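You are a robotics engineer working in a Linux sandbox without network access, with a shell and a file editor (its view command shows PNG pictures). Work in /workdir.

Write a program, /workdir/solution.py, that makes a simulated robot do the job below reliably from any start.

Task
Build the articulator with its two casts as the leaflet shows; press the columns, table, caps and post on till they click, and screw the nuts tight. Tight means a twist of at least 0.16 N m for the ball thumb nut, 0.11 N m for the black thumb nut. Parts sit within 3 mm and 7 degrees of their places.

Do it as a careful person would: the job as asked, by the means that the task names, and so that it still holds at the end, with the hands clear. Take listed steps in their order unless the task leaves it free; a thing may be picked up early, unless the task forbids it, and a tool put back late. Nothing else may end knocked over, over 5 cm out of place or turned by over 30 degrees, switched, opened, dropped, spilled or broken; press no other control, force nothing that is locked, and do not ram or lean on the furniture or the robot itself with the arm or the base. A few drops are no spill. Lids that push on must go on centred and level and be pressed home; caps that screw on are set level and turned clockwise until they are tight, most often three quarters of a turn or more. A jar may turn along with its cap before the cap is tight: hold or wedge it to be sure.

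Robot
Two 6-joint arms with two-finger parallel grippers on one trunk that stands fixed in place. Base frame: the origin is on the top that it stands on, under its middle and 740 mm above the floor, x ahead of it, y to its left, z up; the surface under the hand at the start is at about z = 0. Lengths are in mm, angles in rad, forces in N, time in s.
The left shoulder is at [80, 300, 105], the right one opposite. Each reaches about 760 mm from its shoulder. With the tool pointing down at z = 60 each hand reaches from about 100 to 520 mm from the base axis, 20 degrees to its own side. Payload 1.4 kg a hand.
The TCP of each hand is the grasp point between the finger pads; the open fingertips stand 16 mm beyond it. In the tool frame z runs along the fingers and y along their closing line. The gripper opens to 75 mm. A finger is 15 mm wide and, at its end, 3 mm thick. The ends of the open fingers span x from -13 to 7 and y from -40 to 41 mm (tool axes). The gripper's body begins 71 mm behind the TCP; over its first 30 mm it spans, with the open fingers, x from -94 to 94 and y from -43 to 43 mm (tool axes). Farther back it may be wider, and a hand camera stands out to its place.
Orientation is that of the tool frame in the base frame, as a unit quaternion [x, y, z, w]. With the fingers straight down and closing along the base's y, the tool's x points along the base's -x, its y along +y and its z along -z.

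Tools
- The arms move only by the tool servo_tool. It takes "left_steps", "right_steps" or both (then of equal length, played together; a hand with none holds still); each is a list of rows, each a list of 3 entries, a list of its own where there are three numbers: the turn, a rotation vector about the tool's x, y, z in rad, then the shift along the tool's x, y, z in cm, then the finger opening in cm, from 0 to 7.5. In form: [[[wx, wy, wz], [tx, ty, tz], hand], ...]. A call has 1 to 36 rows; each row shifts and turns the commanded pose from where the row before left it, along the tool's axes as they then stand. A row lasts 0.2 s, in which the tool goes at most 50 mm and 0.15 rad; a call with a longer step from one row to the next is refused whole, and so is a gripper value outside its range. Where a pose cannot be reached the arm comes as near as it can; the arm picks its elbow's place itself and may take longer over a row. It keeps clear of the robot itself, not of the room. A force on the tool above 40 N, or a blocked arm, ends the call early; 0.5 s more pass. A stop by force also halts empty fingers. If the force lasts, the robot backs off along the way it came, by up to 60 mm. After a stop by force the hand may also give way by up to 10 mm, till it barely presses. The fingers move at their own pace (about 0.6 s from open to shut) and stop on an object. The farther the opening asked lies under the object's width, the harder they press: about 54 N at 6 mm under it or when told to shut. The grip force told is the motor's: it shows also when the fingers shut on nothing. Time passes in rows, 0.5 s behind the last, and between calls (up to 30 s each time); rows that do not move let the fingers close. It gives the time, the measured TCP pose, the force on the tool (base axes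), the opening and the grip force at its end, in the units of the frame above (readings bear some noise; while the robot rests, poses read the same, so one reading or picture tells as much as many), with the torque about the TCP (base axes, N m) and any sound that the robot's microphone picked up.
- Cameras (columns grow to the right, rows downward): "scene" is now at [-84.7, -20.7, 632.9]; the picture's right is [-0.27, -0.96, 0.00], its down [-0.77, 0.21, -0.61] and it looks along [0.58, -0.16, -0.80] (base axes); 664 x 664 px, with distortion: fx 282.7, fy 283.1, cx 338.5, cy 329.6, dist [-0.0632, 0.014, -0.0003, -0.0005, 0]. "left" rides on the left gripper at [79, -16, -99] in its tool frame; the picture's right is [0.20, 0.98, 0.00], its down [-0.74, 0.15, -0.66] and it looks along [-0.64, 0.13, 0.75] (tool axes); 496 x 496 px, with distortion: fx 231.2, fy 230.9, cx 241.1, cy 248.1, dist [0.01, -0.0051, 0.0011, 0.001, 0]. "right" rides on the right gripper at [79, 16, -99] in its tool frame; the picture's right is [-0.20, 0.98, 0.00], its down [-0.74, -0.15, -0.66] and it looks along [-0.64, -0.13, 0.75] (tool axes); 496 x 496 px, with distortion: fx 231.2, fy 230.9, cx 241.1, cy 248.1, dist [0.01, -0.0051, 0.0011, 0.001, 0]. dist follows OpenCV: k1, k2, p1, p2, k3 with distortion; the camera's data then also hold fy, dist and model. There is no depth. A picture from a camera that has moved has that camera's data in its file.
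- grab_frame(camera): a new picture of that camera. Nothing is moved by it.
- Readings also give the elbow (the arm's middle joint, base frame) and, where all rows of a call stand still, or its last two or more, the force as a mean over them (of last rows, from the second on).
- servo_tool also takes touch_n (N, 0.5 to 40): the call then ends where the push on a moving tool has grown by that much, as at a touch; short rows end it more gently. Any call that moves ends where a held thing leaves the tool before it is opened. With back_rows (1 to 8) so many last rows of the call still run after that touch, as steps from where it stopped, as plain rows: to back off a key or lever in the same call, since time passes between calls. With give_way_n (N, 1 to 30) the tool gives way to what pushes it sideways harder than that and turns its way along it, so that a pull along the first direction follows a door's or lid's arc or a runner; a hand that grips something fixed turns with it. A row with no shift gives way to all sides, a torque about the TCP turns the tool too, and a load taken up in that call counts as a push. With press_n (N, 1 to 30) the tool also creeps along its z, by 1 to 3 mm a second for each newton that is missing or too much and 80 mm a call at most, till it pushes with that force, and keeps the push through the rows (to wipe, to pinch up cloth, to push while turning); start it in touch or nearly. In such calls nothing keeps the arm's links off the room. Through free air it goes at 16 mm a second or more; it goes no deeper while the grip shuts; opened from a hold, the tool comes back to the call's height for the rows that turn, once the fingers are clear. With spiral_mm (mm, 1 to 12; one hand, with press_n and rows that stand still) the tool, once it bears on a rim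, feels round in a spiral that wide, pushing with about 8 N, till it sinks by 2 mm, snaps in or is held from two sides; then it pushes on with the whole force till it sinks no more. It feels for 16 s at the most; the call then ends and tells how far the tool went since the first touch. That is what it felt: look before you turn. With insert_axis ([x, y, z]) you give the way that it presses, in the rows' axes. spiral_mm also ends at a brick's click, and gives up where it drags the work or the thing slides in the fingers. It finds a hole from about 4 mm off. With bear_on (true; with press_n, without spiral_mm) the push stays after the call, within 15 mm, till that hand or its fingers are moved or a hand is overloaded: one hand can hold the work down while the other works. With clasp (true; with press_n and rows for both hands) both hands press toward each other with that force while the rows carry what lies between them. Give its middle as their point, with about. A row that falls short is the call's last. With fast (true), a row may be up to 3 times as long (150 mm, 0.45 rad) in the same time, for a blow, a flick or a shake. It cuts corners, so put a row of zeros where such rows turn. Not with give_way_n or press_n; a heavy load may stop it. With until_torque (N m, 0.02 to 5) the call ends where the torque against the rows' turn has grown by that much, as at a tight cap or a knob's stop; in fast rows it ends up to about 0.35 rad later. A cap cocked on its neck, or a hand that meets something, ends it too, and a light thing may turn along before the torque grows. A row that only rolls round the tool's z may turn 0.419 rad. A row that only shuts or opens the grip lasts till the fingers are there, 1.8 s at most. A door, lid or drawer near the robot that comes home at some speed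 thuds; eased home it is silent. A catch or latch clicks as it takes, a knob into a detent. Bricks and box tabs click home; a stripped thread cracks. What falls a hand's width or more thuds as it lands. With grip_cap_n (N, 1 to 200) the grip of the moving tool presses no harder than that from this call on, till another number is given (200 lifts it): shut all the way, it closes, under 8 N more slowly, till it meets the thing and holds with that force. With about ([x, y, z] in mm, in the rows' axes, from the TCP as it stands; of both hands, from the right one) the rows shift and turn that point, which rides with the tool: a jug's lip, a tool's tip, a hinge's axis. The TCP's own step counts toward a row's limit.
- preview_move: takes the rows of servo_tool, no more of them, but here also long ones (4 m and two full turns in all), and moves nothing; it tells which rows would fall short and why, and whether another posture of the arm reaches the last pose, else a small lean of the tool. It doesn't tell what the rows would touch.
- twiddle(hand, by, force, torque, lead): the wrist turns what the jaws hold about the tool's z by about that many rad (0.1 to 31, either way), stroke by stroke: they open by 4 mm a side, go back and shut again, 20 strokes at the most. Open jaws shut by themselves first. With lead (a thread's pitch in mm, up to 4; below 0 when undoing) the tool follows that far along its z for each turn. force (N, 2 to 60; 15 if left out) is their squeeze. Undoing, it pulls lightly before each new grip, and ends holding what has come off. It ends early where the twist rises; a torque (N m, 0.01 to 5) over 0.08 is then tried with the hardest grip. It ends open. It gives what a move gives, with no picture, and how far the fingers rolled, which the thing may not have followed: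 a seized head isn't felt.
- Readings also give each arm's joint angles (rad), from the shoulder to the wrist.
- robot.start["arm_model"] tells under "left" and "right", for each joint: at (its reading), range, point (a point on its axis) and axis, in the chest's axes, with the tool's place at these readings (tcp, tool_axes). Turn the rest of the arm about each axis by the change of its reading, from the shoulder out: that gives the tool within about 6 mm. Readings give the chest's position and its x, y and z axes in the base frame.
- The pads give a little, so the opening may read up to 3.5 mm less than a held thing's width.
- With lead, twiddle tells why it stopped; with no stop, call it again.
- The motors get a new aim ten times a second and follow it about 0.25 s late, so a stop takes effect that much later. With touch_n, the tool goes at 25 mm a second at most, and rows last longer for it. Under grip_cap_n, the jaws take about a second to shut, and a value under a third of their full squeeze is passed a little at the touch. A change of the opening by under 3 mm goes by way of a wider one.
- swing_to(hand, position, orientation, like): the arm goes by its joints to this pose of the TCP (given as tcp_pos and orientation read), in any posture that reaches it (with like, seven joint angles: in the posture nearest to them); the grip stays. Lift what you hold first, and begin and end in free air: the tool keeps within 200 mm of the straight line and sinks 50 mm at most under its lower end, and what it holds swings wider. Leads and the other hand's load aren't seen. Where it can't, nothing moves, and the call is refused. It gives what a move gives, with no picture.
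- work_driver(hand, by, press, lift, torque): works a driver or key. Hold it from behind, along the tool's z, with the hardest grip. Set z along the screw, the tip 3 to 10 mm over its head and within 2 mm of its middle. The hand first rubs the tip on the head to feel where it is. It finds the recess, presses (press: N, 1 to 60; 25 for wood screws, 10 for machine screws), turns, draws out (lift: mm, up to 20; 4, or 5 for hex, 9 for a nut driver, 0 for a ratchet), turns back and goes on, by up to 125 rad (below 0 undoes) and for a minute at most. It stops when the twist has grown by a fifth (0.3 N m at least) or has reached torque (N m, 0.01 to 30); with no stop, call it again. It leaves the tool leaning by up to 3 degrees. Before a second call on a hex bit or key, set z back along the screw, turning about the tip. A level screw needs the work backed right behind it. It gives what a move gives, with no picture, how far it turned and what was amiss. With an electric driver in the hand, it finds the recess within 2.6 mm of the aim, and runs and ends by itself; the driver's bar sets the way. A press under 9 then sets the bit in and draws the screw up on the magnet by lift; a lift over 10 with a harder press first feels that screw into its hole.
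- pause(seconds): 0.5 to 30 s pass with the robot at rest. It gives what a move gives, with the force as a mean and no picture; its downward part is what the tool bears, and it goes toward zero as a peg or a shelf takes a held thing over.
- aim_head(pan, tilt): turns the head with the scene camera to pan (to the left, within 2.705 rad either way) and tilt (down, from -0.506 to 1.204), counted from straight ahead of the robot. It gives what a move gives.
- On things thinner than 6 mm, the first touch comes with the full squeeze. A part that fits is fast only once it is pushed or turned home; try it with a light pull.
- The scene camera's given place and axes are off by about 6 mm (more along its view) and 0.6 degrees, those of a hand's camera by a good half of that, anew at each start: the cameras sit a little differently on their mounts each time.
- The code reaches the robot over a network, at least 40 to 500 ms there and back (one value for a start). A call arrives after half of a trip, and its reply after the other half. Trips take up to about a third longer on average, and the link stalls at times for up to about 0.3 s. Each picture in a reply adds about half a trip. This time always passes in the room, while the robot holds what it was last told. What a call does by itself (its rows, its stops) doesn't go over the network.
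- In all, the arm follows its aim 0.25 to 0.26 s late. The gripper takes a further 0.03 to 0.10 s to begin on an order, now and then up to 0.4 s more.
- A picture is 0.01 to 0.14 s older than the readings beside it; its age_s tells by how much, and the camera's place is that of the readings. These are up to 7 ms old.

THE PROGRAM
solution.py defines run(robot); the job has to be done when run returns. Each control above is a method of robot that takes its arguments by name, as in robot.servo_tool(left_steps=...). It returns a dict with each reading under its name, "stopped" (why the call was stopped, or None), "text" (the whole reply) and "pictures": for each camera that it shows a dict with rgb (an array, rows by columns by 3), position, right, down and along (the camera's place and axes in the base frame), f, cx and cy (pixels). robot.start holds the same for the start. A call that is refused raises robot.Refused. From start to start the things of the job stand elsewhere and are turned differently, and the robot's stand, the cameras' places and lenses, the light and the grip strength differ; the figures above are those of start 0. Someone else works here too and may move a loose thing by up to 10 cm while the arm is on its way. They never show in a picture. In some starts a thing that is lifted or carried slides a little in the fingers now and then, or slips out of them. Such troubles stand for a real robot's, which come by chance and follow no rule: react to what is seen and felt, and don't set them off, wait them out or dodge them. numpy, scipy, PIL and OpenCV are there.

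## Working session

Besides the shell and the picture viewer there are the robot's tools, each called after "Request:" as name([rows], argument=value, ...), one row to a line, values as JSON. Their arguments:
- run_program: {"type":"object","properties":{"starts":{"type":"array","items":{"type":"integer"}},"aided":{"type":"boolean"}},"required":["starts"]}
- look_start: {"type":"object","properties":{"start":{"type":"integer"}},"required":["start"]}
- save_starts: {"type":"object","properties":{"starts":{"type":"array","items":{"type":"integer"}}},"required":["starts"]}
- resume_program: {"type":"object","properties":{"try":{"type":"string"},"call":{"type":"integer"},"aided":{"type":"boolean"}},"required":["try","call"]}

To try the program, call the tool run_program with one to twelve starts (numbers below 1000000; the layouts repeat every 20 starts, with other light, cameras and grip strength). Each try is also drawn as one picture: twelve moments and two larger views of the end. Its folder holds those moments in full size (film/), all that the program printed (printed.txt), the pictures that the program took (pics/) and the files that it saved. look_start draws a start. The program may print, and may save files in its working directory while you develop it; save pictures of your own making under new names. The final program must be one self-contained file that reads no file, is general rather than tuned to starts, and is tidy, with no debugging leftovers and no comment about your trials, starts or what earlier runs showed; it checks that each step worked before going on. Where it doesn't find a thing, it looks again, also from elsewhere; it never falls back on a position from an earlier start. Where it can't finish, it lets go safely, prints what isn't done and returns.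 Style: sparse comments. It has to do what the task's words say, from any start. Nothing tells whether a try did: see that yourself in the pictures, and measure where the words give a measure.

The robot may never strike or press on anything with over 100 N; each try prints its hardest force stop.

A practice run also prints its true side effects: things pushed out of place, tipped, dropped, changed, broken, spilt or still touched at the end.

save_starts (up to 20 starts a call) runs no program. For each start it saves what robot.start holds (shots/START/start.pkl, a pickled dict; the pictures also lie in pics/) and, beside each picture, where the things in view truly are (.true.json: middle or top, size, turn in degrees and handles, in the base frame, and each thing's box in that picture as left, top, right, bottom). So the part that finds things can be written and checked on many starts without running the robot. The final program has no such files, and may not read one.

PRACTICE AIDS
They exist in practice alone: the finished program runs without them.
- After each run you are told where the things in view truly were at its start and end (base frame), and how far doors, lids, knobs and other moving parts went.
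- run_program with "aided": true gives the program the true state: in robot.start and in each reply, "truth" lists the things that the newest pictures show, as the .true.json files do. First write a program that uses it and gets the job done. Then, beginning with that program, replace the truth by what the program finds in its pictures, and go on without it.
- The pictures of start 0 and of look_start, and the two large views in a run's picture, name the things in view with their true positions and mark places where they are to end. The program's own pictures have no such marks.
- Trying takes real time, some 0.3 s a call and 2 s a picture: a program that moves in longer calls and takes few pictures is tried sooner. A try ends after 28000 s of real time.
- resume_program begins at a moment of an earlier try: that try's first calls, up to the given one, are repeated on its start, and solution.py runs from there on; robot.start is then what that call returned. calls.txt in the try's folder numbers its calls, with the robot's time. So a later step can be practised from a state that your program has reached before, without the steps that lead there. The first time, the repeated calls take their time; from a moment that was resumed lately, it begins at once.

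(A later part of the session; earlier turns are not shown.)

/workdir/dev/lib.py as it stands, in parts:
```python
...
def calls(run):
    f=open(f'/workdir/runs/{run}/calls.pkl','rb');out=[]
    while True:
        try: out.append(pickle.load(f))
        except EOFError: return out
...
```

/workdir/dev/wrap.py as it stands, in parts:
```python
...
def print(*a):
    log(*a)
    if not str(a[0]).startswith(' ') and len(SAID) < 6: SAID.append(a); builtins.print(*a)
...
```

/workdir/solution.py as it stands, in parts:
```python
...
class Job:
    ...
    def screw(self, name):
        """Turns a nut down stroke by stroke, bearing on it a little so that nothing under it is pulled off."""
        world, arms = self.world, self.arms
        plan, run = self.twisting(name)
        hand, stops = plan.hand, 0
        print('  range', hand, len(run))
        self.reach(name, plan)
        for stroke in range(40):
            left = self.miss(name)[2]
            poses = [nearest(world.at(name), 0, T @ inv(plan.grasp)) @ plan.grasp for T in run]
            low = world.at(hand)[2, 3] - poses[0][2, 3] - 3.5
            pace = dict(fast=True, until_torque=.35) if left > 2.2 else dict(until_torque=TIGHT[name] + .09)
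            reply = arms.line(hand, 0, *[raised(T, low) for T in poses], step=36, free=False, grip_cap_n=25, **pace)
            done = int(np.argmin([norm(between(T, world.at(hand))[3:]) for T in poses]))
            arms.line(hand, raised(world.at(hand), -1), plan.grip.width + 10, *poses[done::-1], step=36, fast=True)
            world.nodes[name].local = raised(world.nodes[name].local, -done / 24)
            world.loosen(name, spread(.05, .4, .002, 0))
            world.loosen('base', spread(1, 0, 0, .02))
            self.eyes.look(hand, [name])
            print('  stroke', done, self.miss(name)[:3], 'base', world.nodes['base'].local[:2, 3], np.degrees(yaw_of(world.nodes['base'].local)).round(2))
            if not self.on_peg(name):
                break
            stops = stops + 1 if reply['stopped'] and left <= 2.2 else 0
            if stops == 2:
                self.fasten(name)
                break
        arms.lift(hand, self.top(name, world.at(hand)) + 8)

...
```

Request:
run_program(starts=[3,4])

```text
start 3: the program ran to its end; ended at 101 s after 50 calls; force stops 0; side effects: none; picture: runs/014_start3/film.png
truly, at the start (base frame, mm): cross bar middle [230.0, 55.0, 13.0], turned -90.0 degrees; green mounting plate middle [225.0, -200.0, 16.0], turned -90.0 degrees; yellow lower cast middle [230.0, -297.0, 28.0], turned -90.0 degrees; pink wax bite middle [327.0, 60.0, 14.0], turned -90.0 degrees; orange mounting plate middle [320.0, -240.0, 22.0], turned -90.0 degrees; upper frame middle [371.0, -360.0, 21.0], turned -90.0 degrees; yellow lock pin middle [415.0, -170.0, 37.0], turned -90.0 degrees; yellow lock pin middle [415.0, -210.0, 37.0], turned -90.0 degrees; incisal pin middle [415.0, -250.0, 73.0], turned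 -90.0 degrees; red column middle [420.0, 155.0, 51.0], turned -90.0 degrees; blue column middle [420.0, 220.0, 51.0], turned -90.0 degrees; ball thumb nut middle [360.0, 155.0, 24.0], turned -90.0 degrees; ball thumb nut middle [360.0, 220.0, 24.0], turned -90.0 degrees; incisal table middle [300.0, 155.0, 14.0], turned -90.0 degrees; black thumb nut middle [405.0, -50.0, 15.0], turned -90.0 degrees; teal condyle cap middle [240.0, 160.0, 14.0], turned -90.0 degrees
truly, at the end (base frame, mm): cross bar middle [230.0, 55.0, 13.0], turned -90.0 degrees; green mounting plate middle [225.0, -200.0, 16.0], turned -90.0 degrees; yellow lower cast middle [230.0, -297.0, 28.0], turned -90.0 degrees; pink wax bite middle [327.0, 60.0, 14.0], turned -90.0 degrees; blue upper cast middle [230.0, -394.0, 32.0], turned -90.0 degrees; orange mounting plate middle [320.0, -240.0, 22.0], turned -90.0 degrees; upper frame middle [372.0, -360.0, 21.0], turned -90.0 degrees; yellow lock pin middle [415.0, -170.0, 37.0], turned -90.0 degrees; yellow lock pin middle [415.0, -210.0, 37.0], turned -90.0 degrees; incisal pin middle [415.0, -250.0, 73.0], turned -90.0 degrees; red column middle [310.0, -30.0, 69.0], turned -135.0 degrees; blue column middle [310.0, -140.0, 69.0], turned -135.0 degrees; ball thumb nut middle [360.0, 155.0, 24.0], turned -90.0 degrees; ball thumb nut middle [360.0, 220.0, 24.0], turned -90.0 degrees; incisal table middle [300.0, 155.0, 14.0], turned -90.0 degrees; black thumb nut middle [405.0, -50.0, 15.0], turned -90.0 degrees
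no way to take the cross bar
no way to take the cross bar
no way to take the cross bar
no way to take the cross bar
no way to take the cross bar
no way to take the cross bar
due ['cross bar', 'left ball nut', 'right ball nut']

start 4: the program ran to its end; ended at 2280 s after 1068 calls; force stops 0; side effects: none; picture: runs/014_start4/film.png
truly, at the start (base frame, mm): cross bar middle [230.0, 55.0, 13.0], turned -90.0 degrees; green mounting plate middle [225.0, -200.0, 16.0], turned -90.0 degrees; yellow lower cast middle [230.0, -297.0, 28.0], turned -90.0 degrees; pink wax bite middle [327.0, 60.0, 14.0], turned -90.0 degrees; orange mounting plate middle [320.0, -240.0, 22.0], turned -90.0 degrees; upper frame middle [372.0, -360.0, 21.0], turned -90.0 degrees; yellow lock pin middle [415.0, -170.0, 37.0], turned -90.0 degrees; yellow lock pin middle [415.0, -210.0, 37.0], turned -90.0 degrees; incisal pin middle [416.0, -248.0, 73.0], turned -89.0 degrees; red column middle [420.0, 155.0, 51.0], turned -90.0 degrees; blue column middle [420.0, 220.0, 51.0], turned -90.0 degrees; ball thumb nut middle [360.0, 155.0, 24.0], turned -90.0 degrees; ball thumb nut middle [360.0, 220.0, 24.0], turned -90.0 degrees; incisal table middle [300.0, 155.0, 14.0], turned -90.0 degrees; black thumb nut middle [405.0, -50.0, 15.0], turned -90.0 degrees; teal condyle cap middle [240.0, 160.0, 14.0], turned -90.0 degrees
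truly, at the end (base frame, mm): cross bar middle [311.0, -85.0, 99.0], turned -90.0 degrees; green mounting plate middle [251.0, -85.0, 34.0], turned -90.0 degrees; yellow lower cast middle [250.0, -85.0, 55.0], turned -91.0 degrees; pink wax bite middle [251.0, -85.0, 77.0], turned -92.0 degrees; blue upper cast middle [250.0, -85.0, 102.0], turned -93.0 degrees; orange mounting plate middle [249.0, -85.0, 132.0], turned -93.0 degrees; upper frame middle [252.0, -85.0, 139.0], turned -91.0 degrees; yellow lock pin middle [415.0, -170.0, 37.0], turned -90.0 degrees; yellow lock pin middle [415.0, -210.0, 37.0], turned -90.0 degrees; incisal pin middle [214.0, -230.0, 14.0], turned -17.0 degrees; red column middle [312.0, -31.0, 69.0], turned -76.0 degrees; blue column middle [310.0, -141.0, 69.0], turned -135.0 degrees; ball thumb nut middle [310.0, -141.0, 120.0], turned -175.0 degrees; ball thumb nut middle [312.0, -31.0, 120.0], turned -153.0 degrees; incisal table middle [193.0, -84.0, 32.0], turned -136.0 degrees; black thumb nut middle [244.0, -84.0, 144.0], turned -158.0 degrees
the green plate does not go on
missed the green plate
the green plate is not where it was
missed the green plate
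the green plate is not where it was
the upper frame slipped out of the right hand
due ['incisal pin', 'left lock pin', 'right lock pin']
```

```bash
cd /workdir; grep -v '^[0-9]' runs/014_start4/log.txt | grep -v 'SNAP\|  off\|  stroke' | cut -c1-170 | sed -E 's/  +/ /g' | head -230
```

```text
 FIND 8.4s {'base': ([311, -86], [0.83, 550.68, 0.9, 0.95]), 'rack': ([416, -210], [0.96, 164.22, 0.82, 1.0]), 'red column': ([421, 155], [0.98, 84.52, 0.64, 0.98]), 'bl
 FIND 7.5s {'incisal table': ([407, -48], [0.99, 123.88, 0.85, 1.0]), 'upper cast': ([231, -394], [0.98, 397.75, 0.99, 0.81]), 'upper frame': ([430, -360], [0.88, 668.76
 FIND 1.4s {'cross bar': ([230, 55], [0.99, 429.31, 0.95, 1.0]), 'black nut': ([299, 154], [0.79, 109.12, 0.86, 1.0])} still ['post', 'incisal pin', 'right lock pin']
 FIND 0.6s {'incisal table': ([300, 156], [0.8, 221.55, 0.89, 1.0]), 'black nut': ([405, -50], [0.98, 90.67, 0.83, 1.0]), 'right lock pin': ([415, -210], [0.94, 49.37, 0
 FIND 0.1s {} still ['post', 'incisal pin']
 FIND 0.2s {} still ['post', 'incisal pin']
 FIND 1.3s {'incisal pin': ([415, -251], [0.96, 172.72, 0.66, 0.72])} still ['base', 'post']
 FIND 1.1s {} still ['base', 'post']
 FIND 1.0s {} still ['base', 'orange plate', 'post']
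 FIND 0.9s {} still ['base', 'orange plate', 'post']
 FIND 1.8s {'base': ([310, -85], [0.93, 1249.73, 0.8, 0.79]), 'orange plate': ([320, -240], [0.95, 447.45, 0.83, 0.86])} still ['post']
 FIND 0.2s {'post': ([300, 221], [1.0, 184.84, 0.97, 1.0])} still []
ADD red column
 plan 1.4s left c0.32 grip0 pitch 8 slant 8 yaw -74
 seen [0.08 0.34 0.8 ] [-0.24 -0.2 0. ]
 ends [-0.05 55.59 19.35] [-0.09 -0.17 14.91]
ADD blue column
 plan 1.8s left c0.55 grip0 pitch 24 slant 24 yaw -8
 seen [ 0.7 -0.28 1.81] [-1.18 -1.01 0. ]
 seen [ 0.54 -0.03 2.53] [-0.03 -0.21 0. ]
 seen [ 0.98 -0.82 2.76] [-0.97 -0.9 0. ]
 seen [ 0.62 -0.49 2.28] [-0.58 -0.43 0. ]
 ends [ -0.09 -54.75 19.3 ] [ -0.04 -0.11 -44.75]
ADD cross bar
 plan 0.3s right c0.24 grip0 pitch 8 slant 8 yaw 91
 seen [0.07 0.26 0.22] [ 0.06 -0.39 0.35]
 ends [-0.06 0.3 86.03] [ 0.07 -0.19 0.46]
ADD left ball nut
 plan 1.8s left c0.32 grip0 pitch 16 slant 16 yaw -27
 seen [ 0.2 -0.57 6.36] [-1. -0.88 -0. ]
 ends [-0.07 -0.12 84.74] [ -0.73 -1.34 -44.63]
ADD left ball nut
 range right 16
 FIND 0.5s {'incisal table': ([300, 155], [0.99, 122.56, 0.94, 1.0])} still ['black nut']
 FIND 0.3s {'black nut': ([405, -50], [0.87, 40.37, 0.73, 0.61])} still []
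ADD right ball nut
 plan 2.0s left c0.57 grip0 pitch 32 slant 32 yaw -17
 seen [1.53 0.15 7.95] [-0.64 -0.67 -0. ]
 seen [ 0.65 -0.91 6.02] [-1.45 -0.93 -0.01]
 ends [ 0.66 -0.19 83.94] [-0.47 -1.26 -0.36]
ADD right ball nut
 range right 16
 FIND 0.1s {} still ['orange plate']
 FIND 0.1s {} still ['orange plate', 'left lock pin']
 FIND 0.6s {'orange plate': ([320, -240], [0.8, 139.97, 0.87, 1.0]), 'left lock pin': ([415, -169], [0.97, 33.36, 0.63, 0.57])} still []
ADD green plate
 plan 1.9s right c0.87 grip0 pitch 32 slant 32 yaw 0
 seen [ 3.1 -0.45 7.62] [-0.59 0.26 -0.39]
 seen [3.51 1.26 7.35] [-0.04 -0.11 -0.32]
 seen [ 0.35 -0.16 2.24] [-0.17 -0.24 0.63]
 seen [ 0.4 -0.2 2.17] [-0.36 -0.21 0.69]
 seen [ 0.53 -0.24 2.29] [-0.54 -0.72 0.61]
 seen [ 0.58 -0.09 2.15] [-0.55 0.01 0.45]
 seen [0.7 0.13 2.22] [-0.15 -0.08 0.24]
 seen [0.53 0.13 2.42] [-0.51 -1.27 0.23]
 seen [0.51 0.12 2.27] [-0.31 0.43 0.24]
 seen [-0.1 0.24 2.61] [-0.36 -0.79 0.27]
 seen [-0.42 0.3 2.81] [-0.19 -0.99 0.15]
 seen [-0.41 0.26 2.6 ] [0.12 0.51 0.35]
 seen [-0.43 0.41 2.53] [-0.08 0.61 -0.01]
 seen [-0.43 0.33 2.79] [-0.2 -0.8 0.12]
 seen [-0.04 0.17 2.61] [0.02 2.45 0.48]
 seen [-0.68 -0.04 2.43] [-0.5 0.55 0.39]
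 seen [-0.55 0.08 2.56] [-0.64 -0.91 0.38]
 seen [-0.55 0.01 3.22] [-0.17 -0.73 0.29]
the green plate does not go on
ADD green plate
ADD green plate
 plan 1.2s right c0.83 grip0 pitch 32 slant 32 yaw 23
missed the green plate
ADD green plate
 plan 1.5s right c0.84 grip0 pitch 32 slant 32 yaw 23
the green plate is not where it was
ADD green plate
 plan 0.8s right c0.84 grip0 pitch 32 slant 32 yaw 23
missed the green plate
ADD green plate
 plan 0.9s right c0.84 grip0 pitch 32 slant 32 yaw 23
the green plate is not where it was
ADD green plate
 plan 1.6s left c1.21 grip2 pitch 40 slant 40 yaw -16
 seen [ 0.53 -0.6 0.35] [-0.4 -0.36 0.14]
 ends [-59.66 -0.51 18.33] [-0.26 -0.37 0.48]
ADD incisal table
 plan 0.3s left c0.06 grip0 pitch 0 slant 0 yaw -39
 FIND 0.1s {} still ['left teal cap']
 seen [ 0.38 -0.64 -0.04] [-0.33 -0.3 0. ]
 ends [-117.57 -0.55 18.37] [ -0.22 -0.44 -45.07]
 FIND 0.4s {'left teal cap': ([240, 160], [0.95, 63.06, 0.96, 1.0])} still []
ADD lower cast
 plan 1.7s right c1.33 grip3 pitch 32 slant 32 yaw 42
 seen [-0.46 1. 0.66] [ 0.46 -0.01 0.19]
 ends [-0.73 0.86 9.3 ] [-0.11 0.4 0.14]
ADD wax bite
 plan 0.4s right c0.43 grip0 pitch 16 slant 16 yaw 21
 seen [ 0.59 0.23 -1.13] [0.02 0.17 0.36]
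 ends [-0.95 0.32 35.04] [-0.23 -0.01 0.28]
ADD upper cast
 plan 0.4s right c0.30 grip0 pitch 0 slant 0 yaw 0
 seen [ 0.23 -0.09 -0.98] [-0.09 -0.55 0.09]
 ends [-0.02 0.17 42.18] [-0.43 -0.74 -0.1 ]
ADD orange plate
 plan 0.7s right c0.52 grip0 pitch 16 slant 16 yaw 1
 seen [ 0.71 -0.2 -0.32] [ 0.09 -0.06 0.12]
 ends [ 0.52 -0.03 39.44] [-0.19 -0.03 0.24]
ADD upper frame
 plan 0.2s right c0.45 grip0 pitch 8 slant 8 yaw 0
the upper frame slipped out of the right hand
 FIND 3.6s {'upper frame': ([432, -358], [0.95, 418.4, 0.91, 0.95])} still []
ADD upper frame
 plan 0.3s right c0.45 grip0 pitch 8 slant 8 yaw 0
 seen [0.55 0.36 0.16] [ 0.16 -0.14 0.2 ]
 ends [ 0.17 0.01 118.3 ] [ 0.1 -0.21 0.26]
ADD black nut
 plan 0.8s right c0.31 grip0 pitch 8 slant 8 yaw 88
 seen [-0.75 -0.42 6.22] [ 0.09 -0.58 0. ]
 ends [-6.7 -0.77 25.85] [ 1.28 -0.9 -29.91]
ADD black nut
 range right 16
ADD post
 plan 4.3s left c0.64 grip0 pitch 24 slant 24 yaw -14
 seen [0.08 0.17 0.73] [-0.5 -0.37 0. ]
 ends [ 0.49 0.04 10.86] [ -0.14 -1.49 -44.76]
ADD left teal cap
 plan 2.7s right c0.38 grip0 pitch 16 slant 16 yaw 69
 seen [0.26 0.59 1.38] [ 0.55 -0.51 0. ]
 ends [ 1.04 55.54 16.71] [ 0.19 -0.89 -15.25]
ADD right teal cap
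 plan 3.5s right c0.56 grip0 pitch 32 slant 32 yaw 67
 seen [1.4 0.88 0.07] [ 0.28 -0.4 0. ]
 ends [ 0.56 -54.47 17.04] [ -0.28 0.21 -29.82]
ADD incisal pin
 plan 2.8s right c0.64 grip0 pitch 32 slant 30 yaw 31
 seen [ 1.69 3.54 -1.26] [ 0.46 0.08 -0. ]
 seen [ 1.87 3.85 -1.4 ] [ 0.43 0.08 -0. ]
 seen [ 2.16 4.25 -1.67] [ 0.41 0.09 -0. ]
 seen [ 2.31 4.49 -1.81] [ 0.48 0.07 -0. ]
 seen [ 2.62 2.39 -1.66] [ 0.21 -0.21 -0. ]
 seen [ 2.19 1.6 -1.58] [-0.67 0.27 0.01]
 seen [ 2.84 2.57 -1.64] [-0.42 0.07 0. ]
 seen [ 3.99 4.14 -1.6 ] [ 0.58 -0.45 -0. ]
 seen [ 2.86 3.18 -1.37] [ 0.47 -0.47 -0. ]
 seen [ 2.75 2.99 -1.36] [ 0.39 -0.42 -0. ]
 seen [ 2.86 3.17 -1.4 ] [ 0.4 -0.42 -0. ]
 seen [ 2.84 3.19 -1.42] [ 0.34 -0.54 -0. ]
 seen [ 3.4 5.34 -1.35] [ 0.85 -0.51 0. ]
 seen [ 3.6 5.56 -1.39] [ 0.41 -0.23 -0. ]
 seen [ 3.72 5.78 -1.47] [ 0.48 -0.32 -0. ]
 seen [ 3.88 5.96 -1.57] [ 0.48 -0.42 -0. ]
 seen [ 2.37 4.27 -1.21] [ 1.5 -0.71 0.01]
 seen [ 2.69 4.75 -1.22] [ 0.98 -0.54 0. ]
 seen [ 2.8 4.86 -1.24] [ 1. -0.56 0. ]
 seen [ 2.83 4.94 -1.24] [ 0.99 -0.53 0. ]
the incisal pin does not go on
ADD incisal pin
 FIND 0.1s {} still ['incisal pin']
 FIND 0.2s {} still ['incisal pin']
 FIND 0.0s {} still ['incisal pin']
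 FIND 0.0s {} still ['incisal pin']
 FIND 0.0s {} still ['incisal pin']
 FIND 0.0s {} still ['incisal pin']
 FIND 0.2s {} still ['incisal pin']
 FIND 0.2s {} still ['incisal pin']
 FIND 0.2s {} still ['incisal pin']
 FIND 0.0s {} still ['incisal pin']
 FIND 0.0s {} still ['incisal pin']
 FIND 0.0s {} still ['incisal pin']
 FIND 0.0s {} still ['incisal pin']
 FIND 0.0s {} still ['incisal pin']
 FIND 0.2s {} still ['incisal pin']
 FIND 0.2s {} still ['incisal pin']
 FIND 0.2s {} still ['incisal pin']
 FIND 0.0s {} still ['incisal pin']
not found: incisal pin
 FIND 0.2s {} still ['incisal pin']
 FIND 0.0s {} still ['incisal pin']
 FIND 0.0s {} still ['incisal pin']
 FIND 0.0s {} still ['incisal pin']
 FIND 0.0s {} still ['incisal pin']
 FIND 0.2s {} still ['incisal pin']
 FIND 0.2s {} still ['incisal pin']
 FIND 0.2s {} still ['incisal pin']
 FIND 0.0s {} still ['incisal pin']
 FIND 0.0s {} still ['incisal pin']
 FIND 0.0s {} still ['incisal pin']
 FIND 0.0s {} still ['incisal pin']
 FIND 0.0s {} still ['incisal pin']
 FIND 0.2s {} still ['incisal pin']
 FIND 0.2s {} still ['incisal pin']
 FIND 0.2s {} still ['incisal pin']
 FIND 0.0s {} still ['incisal pin']
not found: incisal pin
 FIND 0.2s {} still ['incisal pin']
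 FIND 0.0s {} still ['incisal pin']
 FIND 0.0s {} still ['incisal pin']
 FIND 0.0s {} still ['incisal pin']
 FIND 0.0s {} still ['incisal pin']
 FIND 0.3s {} still ['incisal pin']
 FIND 0.2s {} still ['incisal pin']
 FIND 0.2s {} still ['incisal pin']
 FIND 0.0s {} still ['incisal pin']
 FIND 0.0s {} still ['incisal pin']
 FIND 0.0s {} still ['incisal pin']
 FIND 0.0s {} still ['incisal pin']
 FIND 0.0s {} still ['incisal pin']
 FIND 0.2s {} still ['incisal pin']
 FIND 0.2s {} still ['incisal pin']
 FIND 0.2s {} still ['incisal pin']
 FIND 0.0s {} still ['incisal pin']
not found: incisal pin
 FIND 0.2s {} still ['incisal pin']
 FIND 0.0s {} still ['incisal pin']
 FIND 0.0s {} still ['incisal pin']
 FIND 0.0s {} still ['incisal pin']
 FIND 0.0s {} still ['incisal pin']
 FIND 0.2s {} still ['incisal pin']
 FIND 0.2s {} still ['incisal pin']
 FIND 0.2s {} still ['incisal pin']
 FIND 0.0s {} still ['incisal pin']
 FIND 0.0s {} still ['incisal pin']
 FIND 0.0s {} still ['incisal pin']
 FIND 0.0s {} still ['incisal pin']
 FIND 0.0s {} still ['incisal pin']
 FIND 0.2s {} still ['incisal pin']
 FIND 0.3s {} still ['incisal pin']
 FIND 0.2s {} still ['incisal pin']
 FIND 0.0s {} still ['incisal pin']
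not found: incisal pin
 FIND 0.2s {} still ['incisal pin']
 FIND 0.0s {} still ['incisal pin']
```

View /workdir/runs/014_start4/film.png

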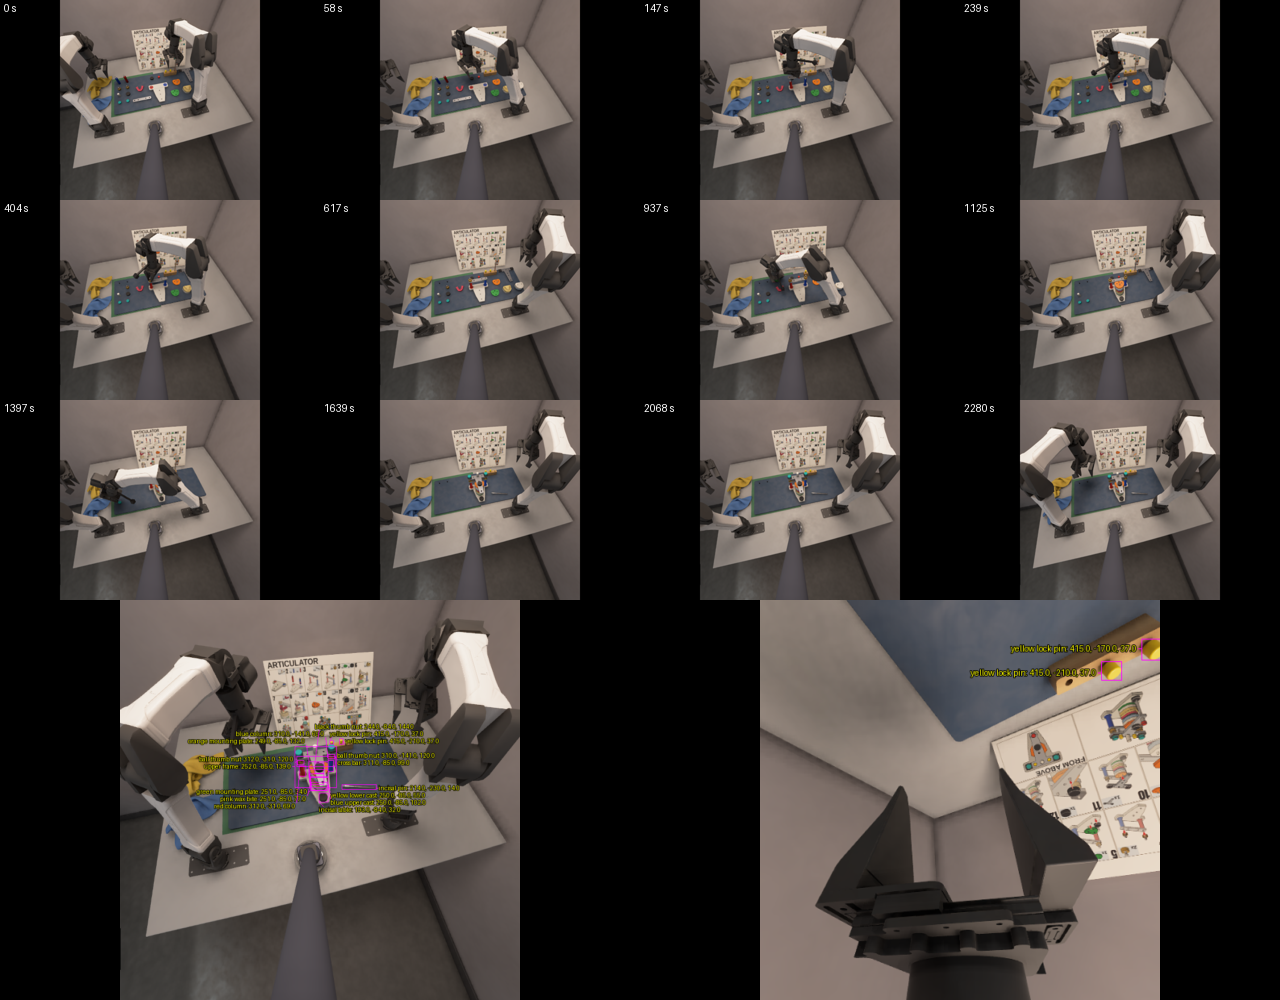

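```bash
cd /workdir; ls -l --time-style=full-iso runs/014_start4/solution.py runs/014_start4/log.txt | cut -c30-; grep -n 'until_torque\|  stroke' runs/014_start4/log.txt | sed -E 's/  +/ /g; s/\[ /[/g; s/, /,/g; s/grip_cap_n=25//; s/r=[0-9]+rows \[[^]]*\]//; s/stopped in row/STOP/; s/\(right hand\).*//' | cut -d: -f2- | awk '/until_torque/{a=$0;next}{print a, "|", $0}' | sed -E 's/\[-?0\.[0-9]* -?0\.[0-9]* / /; s/g0 //; s/until_torque//; s/gap.* \|/ |/' | cut -c1-200
```

```text
99 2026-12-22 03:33:16.463460587 +0000 runs/014_start4/log.txt
95 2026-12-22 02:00:38.442773487 +0000 runs/014_start4/solution.py
103 t200   3.93]  fast=True =0.35 -> [312.7,-26.3,130.5] F [5.4,2.8,7.9] M [-0.1,0.07,0.1]  |  stroke 15 [0.11 -0.28 6.03] base [5.02 -0.05] -0.02
106 t210   3.93]  fast=True =0.35 -> [313.1,-26.6,129.8] F [4.8,2.7,8.3] M [-0.09,0.06,0.08]  |  stroke 15 [0.09 -0.28 5.4 ] base [4.98 0.01] -0.02
109 t220   3.93]  fast=True =0.35 -> [312.5,-25.8,130.8] F [2.6,1.4,5.4] M [-0.07,0.01,0.11]  |  stroke 15 [0.08 -0.28 4.82] base [5.03 0.02] -0.04
112 t229   3.92]  fast=True =0.35 -> [312.7,-26.0,129.5] F [-0.6,-1.8,3.2] M [-0.04,0.01,0.08]  |  stroke 15 [0.08 -0.26 4.22] base [5.04 0.12] -0.03
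115 t239   3.93]  fast=True =0.35 -> [312.6,-25.6,128.7] F [5.2,3.7,7.2] M [-0.18,0.1,0.12]  |  stroke 15 [0.07 -0.26 3.62] base [5.03 0.15] -0.03
118 t249   3.93]  fast=True =0.35 -> [312.9,-26.0,129.2] F [2.1,1.0,7.6] M [-0.04,-0.06,0.1]  |  stroke 15 [0.07 -0.25 3.03] base [5.05 0.24] -0.07
121 t259   3.93]  fast=True =0.35 -> [312.7,-25.6,127.2] F [4.2,2.5,7.2] M [-0.07,-0.07,0.05]  |  stroke 15 [0.06 -0.26 2.4 ] base [5. 0.23] -0.04
124 t269   3.92]  fast=True =0.35 -> [312.3,-25.3,127.2] F [4.6,3.9,7.8] M [-0.21,0.1,0.06]  |  stroke 15 [0.04 -0.25 1.83] base [5.02 0.3 ] -0.06
127 t281   3.93]  =0.25 -> [312.6,-25.7,127.2] F [3.5,3.9,8.0] M [-0.15,0.08,0.07]  |  stroke 15 [0.04 -0.27 1.27] base [4.96 0.29] -0.05
130 t296   3.93]  =0.25 -> [313.0,-25.7,124.6] F [3.2,3.2,4.4] M [-0.02,0.05,0.12]  |  stroke 15 [0.03 -0.26 0.7 ] base [4.77 0.28] -0.19
133 t309   3.92]  =0.25 -> [313.3,-25.8,123.2] F [5.3,4.5,1.6] M [-0.09,-0.02,0.19]  |  stroke 15 [0.04 -0.26 0.55] base [4.61 0.28] -0.34
136 t326   3.93]  =0.25 -> [311.3,-24.3,123.2] F [-4.4,-2.5,-0.7] M [0.14,-0.01,-0.06]  |  stroke 14 [0.03 -0.26 0.48] base [4.78 0.29] -0.25
139 t343   3.93]  =0.25 -> [313.4,-25.5,123.1] F [4.6,4.3,2.4] M [-0.07,0.01,0.16]  |  stroke 15 [0.01 -0.24 0.33] base [4.7 0.38] -0.37
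142 t356   3.92]  =0.25 -> [312.9,-25.3,123.7] F [3.9,3.6,3.1] M [0.08,-0.05,0.21]  |  stroke 15 [0.01 -0.23 0.37] base [4.71 0.36] -0.34
145 t374   3.93]  =0.25 -> [312.8,-25.5,123.6] F [4.8,4.8,2.0] M [-0.09,0.05,0.19]  |  stroke 15 [0. -0.23 0.35] base [4.74 0.32] -0.4
148 t386   3.92]  =0.25 -> [313.3,-25.8,123.3] F [2.3,1.1,1.5] M [0.11,-0.05,0.22]  |  stroke 15 [-0.01 -0.22 0.29] base [4.75 0.25] -0.42
151 t404   3.93]  =0.25 -> [312.1,-25.1,122.8] F [-5.1,-4.2,-1.3] M [0.16,0.01,-0.05]  |  stroke 14 [-0.01 -0.22 0.4 ] base [4.89 0.22] -0.24
154 t417   3.93]  =0.25 -> [313.2,-25.1,123.5] F [3.9,4.5,2.9] M [0.01,-0.06,0.18]  |  stroke 15 [-0.02 -0.21 0.35] base [4.75 0.29] -0.46
157 t430   3.93]  =0.25 -> [313.2,-25.9,123.7] F [5.6,4.6,3.4] M [0.0,-0.04,0.2]  |  stroke 15 [-0.01 -0.2 0.38] base [4.68 0.22] -0.49
160 t448   3.93]  =0.25 -> [313.4,-25.6,123.0] F [-2.8,-1.8,-0.7] M [0.15,-0.09,0.26]  |  stroke 15 [-0.03 -0.18 0.29] base [4.75 0.18] -0.48
163 t460   3.92]  =0.25 -> [312.8,-25.1,123.6] F [4.2,4.6,3.7] M [-0.13,0.02,0.24]  |  stroke 15 [-0.03 -0.16 0.32] base [4.77 0.23] -0.52
166 t478   3.93]  =0.25 -> [313.2,-26.0,122.7] F [-4.1,-3.9,0.8] M [0.1,-0.02,-0.04]  |  stroke 14 [-0.03 -0.16 0.39] base [5.03 0.3 ] -0.24
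169 t495   3.93]  =0.25 -> [312.8,-25.4,123.0] F [0.8,1.6,-0.6] M [0.06,0.02,0.28]  |  stroke 15 [-0.04 -0.15 0.39] base [4.81 0.23] -0.55
172 t507   3.92]  =0.25 -> [313.5,-25.7,123.6] F [4.1,3.0,1.0] M [0.03,-0.05,0.28]  |  stroke 15 [-0.03 -0.14 0.39] base [4.78 0.2 ] -0.58
175 t520   3.93]  =0.25 -> [312.5,-24.3,123.2] F [4.8,3.6,3.5] M [0.04,0.04,0.22]  |  stroke 15 [-0.03 -0.14 0.38] base [4.77 0.21] -0.58
178 t536   3.93]  =0.25 -> [313.5,-25.6,123.3] F [3.8,3.8,1.8] M [0.01,-0.1,0.27]  |  stroke 15 [-0.04 -0.12 0.29] base [4.81 0.16] -0.62
181 t553   3.93]  =0.25 -> [313.3,-25.2,123.4] F [4.6,4.5,2.0] M [0.05,-0.04,0.3]  |  stroke 15 [-0.04 -0.12 0.29] base [4.78 0.21] -0.63
184 t567   3.93]  =0.25 -> [313.5,-26.1,123.3] F [-1.7,-1.3,-0.4] M [0.04,-0.07,0.3]  |  stroke 15 [-0.04 -0.11 0.35] base [4.8 0.18] -0.64
187 t581   3.93]  =0.25 -> [313.3,-25.4,123.3] F [4.2,4.3,2.8] M [-0.01,0.06,0.29]  |  stroke 15 [-0.04 -0.1 0.37] base [4.78 0.1 ] -0.68
190 t592   3.93]  =0.25 -> [310.6,-26.4,126.2] F [4.0,5.9,3.5] M [-0.03,0.02,-0.09]  |  stroke 6 [-0.04 -0.11 0.6 ] base [4.88 0.07] -0.68
193 t606   3.94]  =0.25 -> [311.7,-25.0,122.2] F [-4.7,-4.2,-0.5] M [-0.01,0.0,-0.16]  |  stroke 10 [-0.05 -0.1 0.65] base [5.13 0.07] -0.39
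223 t662   3.93]  fast=True =0.35 -> [312.6,-138.5,128.5] F [4.6,0.3,5.0] M [-0.11,0.01,0.09]  |  stroke 15 [0.09 -0.15 5.95] base [5.25 -0.09] -0.22
226 t671   3.93]  fast=True =0.35 -> [313.1,-140.2,130.1] F [4.3,1.0,8.4] M [-0.13,0.16,0.09]  |  stroke 15 [0.09 -0.13 5.41] base [5.25 -0.11] -0.24
229 t680   3.92]  fast=True =0.35 -> [313.1,-139.5,128.6] F [4.3,0.8,7.2] M [-0.08,0.11,0.11]  |  stroke 15 [0.1 -0.13 4.85] base [5.26 -0.13] -0.24
232 t690   3.93]  fast=True =0.35 -> [313.1,-139.3,128.3] F [3.1,0.3,7.0] M [-0.13,0.12,0.1]  |  stroke 15 [0.12 -0.12 4.29] base [5.21 -0.14] -0.25
235 t700   3.93]  fast=True =0.35 -> [313.3,-139.7,127.3] F [3.2,1.4,6.9] M [-0.11,0.03,0.09]  |  stroke 15 [0.13 -0.11 3.68] base [5.22 -0.09] -0.26
238 t709   3.93]  fast=True =0.35 -> [313.2,-140.2,126.7] F [-1.7,-0.7,4.0] M [-0.04,0.01,0.11]  |  stroke 15 [0.15 -0.11 3.22] base [5.15 -0.07] -0.24
241 t719   3.92]  fast=True =0.35 -> [313.3,-140.2,125.6] F [0.4,0.7,2.3] M [-0.03,-0.17,0.12]  |  stroke 15 [0.15 -0.1 2.59] base [5.21 -0.09] -0.26
244 t728   3.92]  fast=True =0.35 -> [312.9,-139.5,126.3] F [3.6,1.0,4.2] M [-0.02,-0.04,0.05]  |  stroke 15 [0.16 -0.08 1.99] base [5.21 -0.05] -0.29
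247 t742   3.94]  =0.25 -> [313.3,-140.0,125.6] F [4.6,1.2,4.1] M [-0.13,0.06,0.06]  |  stroke 15 [0.16 -0.08 1.39] base [5.17 -0.1 ] -0.27
250 t755   3.92]  =0.25 -> [313.0,-139.1,123.0] F [4.0,1.7,5.2] M [-0.05,-0.03,0.24]  |  stroke 15 [0.16 -0.07 0.92] base [5.16 -0.1 ] -0.31
253 t770   3.94]  =0.25 -> [311.7,-138.1,121.8] F [-4.4,-1.0,0.5] M [0.0,-0.01,-0.11]  |  stroke 12 [0.15 -0.07 0.8 ] base [5.11 -0.03] -0.34
256 t784   3.93]  =0.25 -> [313.0,-138.9,122.0] F [4.3,3.5,2.9] M [-0.05,0.06,0.31]  |  stroke 15 [0.15 -0.05 0.61] base [5.14 -0.13] -0.37
259 t802   3.93]  =0.25 -> [312.8,-138.9,121.5] F [3.1,2.3,0.9] M [0.06,-0.04,0.33]  |  stroke 15 [0.15 -0.04 0.6 ] base [5.14 -0.13] -0.38
262 t814   3.92]  =0.25 -> [313.0,-139.3,121.5] F [3.1,2.4,1.6] M [0.02,-0.13,0.3]  |  stroke 15 [0.14 -0.04 0.57] base [5.15 -0.16] -0.41
265 t826   3.93]  =0.25 -> [310.2,-137.6,123.9] F [0.8,2.0,1.6] M [-0.05,-0.07,-0.08]  |  stroke 6 [0.14 -0.03 0.74] base [5.15 -0.19] -0.4
268 t834   3.93]  =0.25 -> [311.1,-139.3,124.4] F [3.3,3.5,4.5] M [0.0,-0.01,-0.09]  |  stroke 3 [0.14 -0.03 0.9 ] base [5.11 -0.15] -0.43
494 t1190   3.93]  fast=True =0.35 -> [245.9,-82.9,161.8] F [-1.3,-3.9,5.6] M [-0.2,0.06,0.08]  |  stroke 15 [-0.3 -0.22 5.72] base [4.9 -0.38] -0.66
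497 t1199   3.93]  fast=True =0.35 -> [246.2,-82.7,162.2] F [3.1,-0.5,6.2] M [-0.08,0.13,0.05]  |  stroke 15 [-0.33 -0.31 5.16] base [4.98 -0.14] -0.6
500 t1209   3.92]  fast=True =0.35 -> [246.0,-82.6,162.4] F [3.1,1.0,7.9] M [-0.17,0.09,0.08]  |  stroke 15 [-0.31 -0.32 4.56] base [4.95 -0.38] -0.66
503 t1218   3.92]  fast=True =0.35 -> [246.0,-82.8,161.5] F [3.3,0.7,10.7] M [-0.18,0.18,0.06]  |  stroke 15 [-0.3 -0.32 3.93] base [4.89 -0.52] -0.65
506 t1228   3.93]  fast=True =0.35 -> [245.6,-82.5,160.5] F [3.7,0.8,9.0] M [-0.12,0.13,0.08]  |  stroke 15 [-0.26 -0.28 3.33] base [4.65 -0.68] -0.66
509 t1238   3.93]  fast=True =0.35 -> [246.4,-83.0,160.3] F [3.0,0.5,10.7] M [-0.24,0.16,0.11]  |  stroke 15 [-0.26 -0.3 2.7 ] base [4.93 -0.56] -0.6
512 t1247   3.93]  fast=True =0.35 -> [245.8,-82.8,159.8] F [-0.4,-1.9,5.2] M [-0.12,0.1,0.1]  |  stroke 15 [-0.27 -0.33 2.06] base [4.88 -0.51] -0.66
515 t1260   3.93]  =0.2 -> [246.6,-83.0,159.6] F [3.0,1.5,8.2] M [-0.2,0.09,0.06]  |  stroke 15 [-0.27 -0.34 1.43] base [4.77 -0.58] -0.64
518 t1272   3.92]  =0.2 -> [245.9,-82.4,158.9] F [0.9,-0.8,6.9] M [-0.14,0.12,0.04]  |  stroke 15 [-0.28 -0.36 0.94] base [4.82 -0.15] -0.6
521 t1288   3.93]  =0.2 -> [247.3,-81.6,157.5] F [2.4,2.2,4.4] M [-0.07,-0.05,0.49]  |  stroke 15 [-0.25 -0.32 0.42] base [5.08 -0.81] -0.98
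524 t1301   3.92]  =0.2 -> [246.8,-81.0,156.4] F [3.5,1.6,4.3] M [0.03,0.05,0.37]  |  stroke 15 [-0.23 -0.29 0.14] base [5.08 -0.62] -1.06
527 t1314   3.92]  =0.2 -> [246.2,-79.9,155.3] F [4.4,1.7,4.6] M [-0.03,0.09,0.38]  |  stroke 15 [-0.21 -0.28 0.02] base [4.71 -0.55] -0.68
530 t1321   3.93]  =0.2 -> [245.7,-81.7,162.2] F [1.6,4.9,3.9] M [-0.13,0.01,-0.25]  |  stroke 0 [-0.22 -0.28 0.28] base [5.04 -0.17] -0.1
533 t1325   3.94]  =0.2 -> [244.7,-81.4,161.1] F [1.6,4.4,3.3] M [-0.12,0.04,-0.2]  |  stroke 0 [-0.22 -0.29 0.43] base [5.19 -0.09] -0.18
```

```bash
cd /workdir; cat > /tmp/q.py <<'E'
import sys;sys.path.insert(0,'dev');from lib import *
for run in ('014_start4','014_start3','013_start1','013_start8'):
    c=calls(run);fs=sorted(f for f in glob.glob(f'runs/{run}/ov/*.jpg') if 'f.' not in f)
    n=[int(os.path.basename(f)[:4]) for f in fs];t=[os.path.getmtime(f) for f in fs]
    T=[0]
    for x in c[1:]: T.append(x[2].get('time',T[-1]) if x[2] else T[-1])
    A=[];b=[]
    for i in range(1,len(n)):
        A.append((1,n[i]-n[i-1]-1,T[n[i]]-T[n[i-1]]));b.append(t[i]-t[i-1])
    A=np.array(A);b=np.array(b);print(run,len(n),'total',t[-1]-t[0],'sim',T[-1])
    for k in range(0,len(b),40):
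        print('  ',n[k],np.linalg.lstsq(A[k:k+40][:,[0,2]],b[k:k+40],rcond=None)[0],b[k:k+40].sum().round(),A[k:k+40,2].sum().round())
E
python3 /tmp/q.py
```

```text
014_start4 421 total 5541.812232255936 sim 2279.4
   5 [5.15 1.35] 473.0 197.0
   105 [-10.62   4.47] 1590.0 451.0
   221 [1.78 2.69] 757.0 255.0
   323 [3.28 1.23] 341.0 170.0
   427 [-3.08  2.92] 594.0 246.0
   535 [4.24 1.78] 514.0 194.0
   635 [-2.99  2.8 ] 351.0 168.0
   730 [2.67 0.88] 254.0 168.0
   826 [2.19 1.05] 264.0 168.0
   922 [2.52 0.97] 267.0 172.0
   1020 [2.1  1.12] 137.0 85.0
014_start3 19 total 203.34000849723816 sim 100.4
   5 [1.84 1.83] 203.0 93.0
013_start1 46 total 973.1080408096313 sim 360.5
   5 [-2.03  2.91] 728.0 278.0
   139 [-9.63  4.07] 245.0 72.0
013_start8 54 total 627.9560263156891 sim 264.5
   5 [0.94 2.16] 462.0 196.0
   113 [0.68 2.61] 166.0 60.0
```

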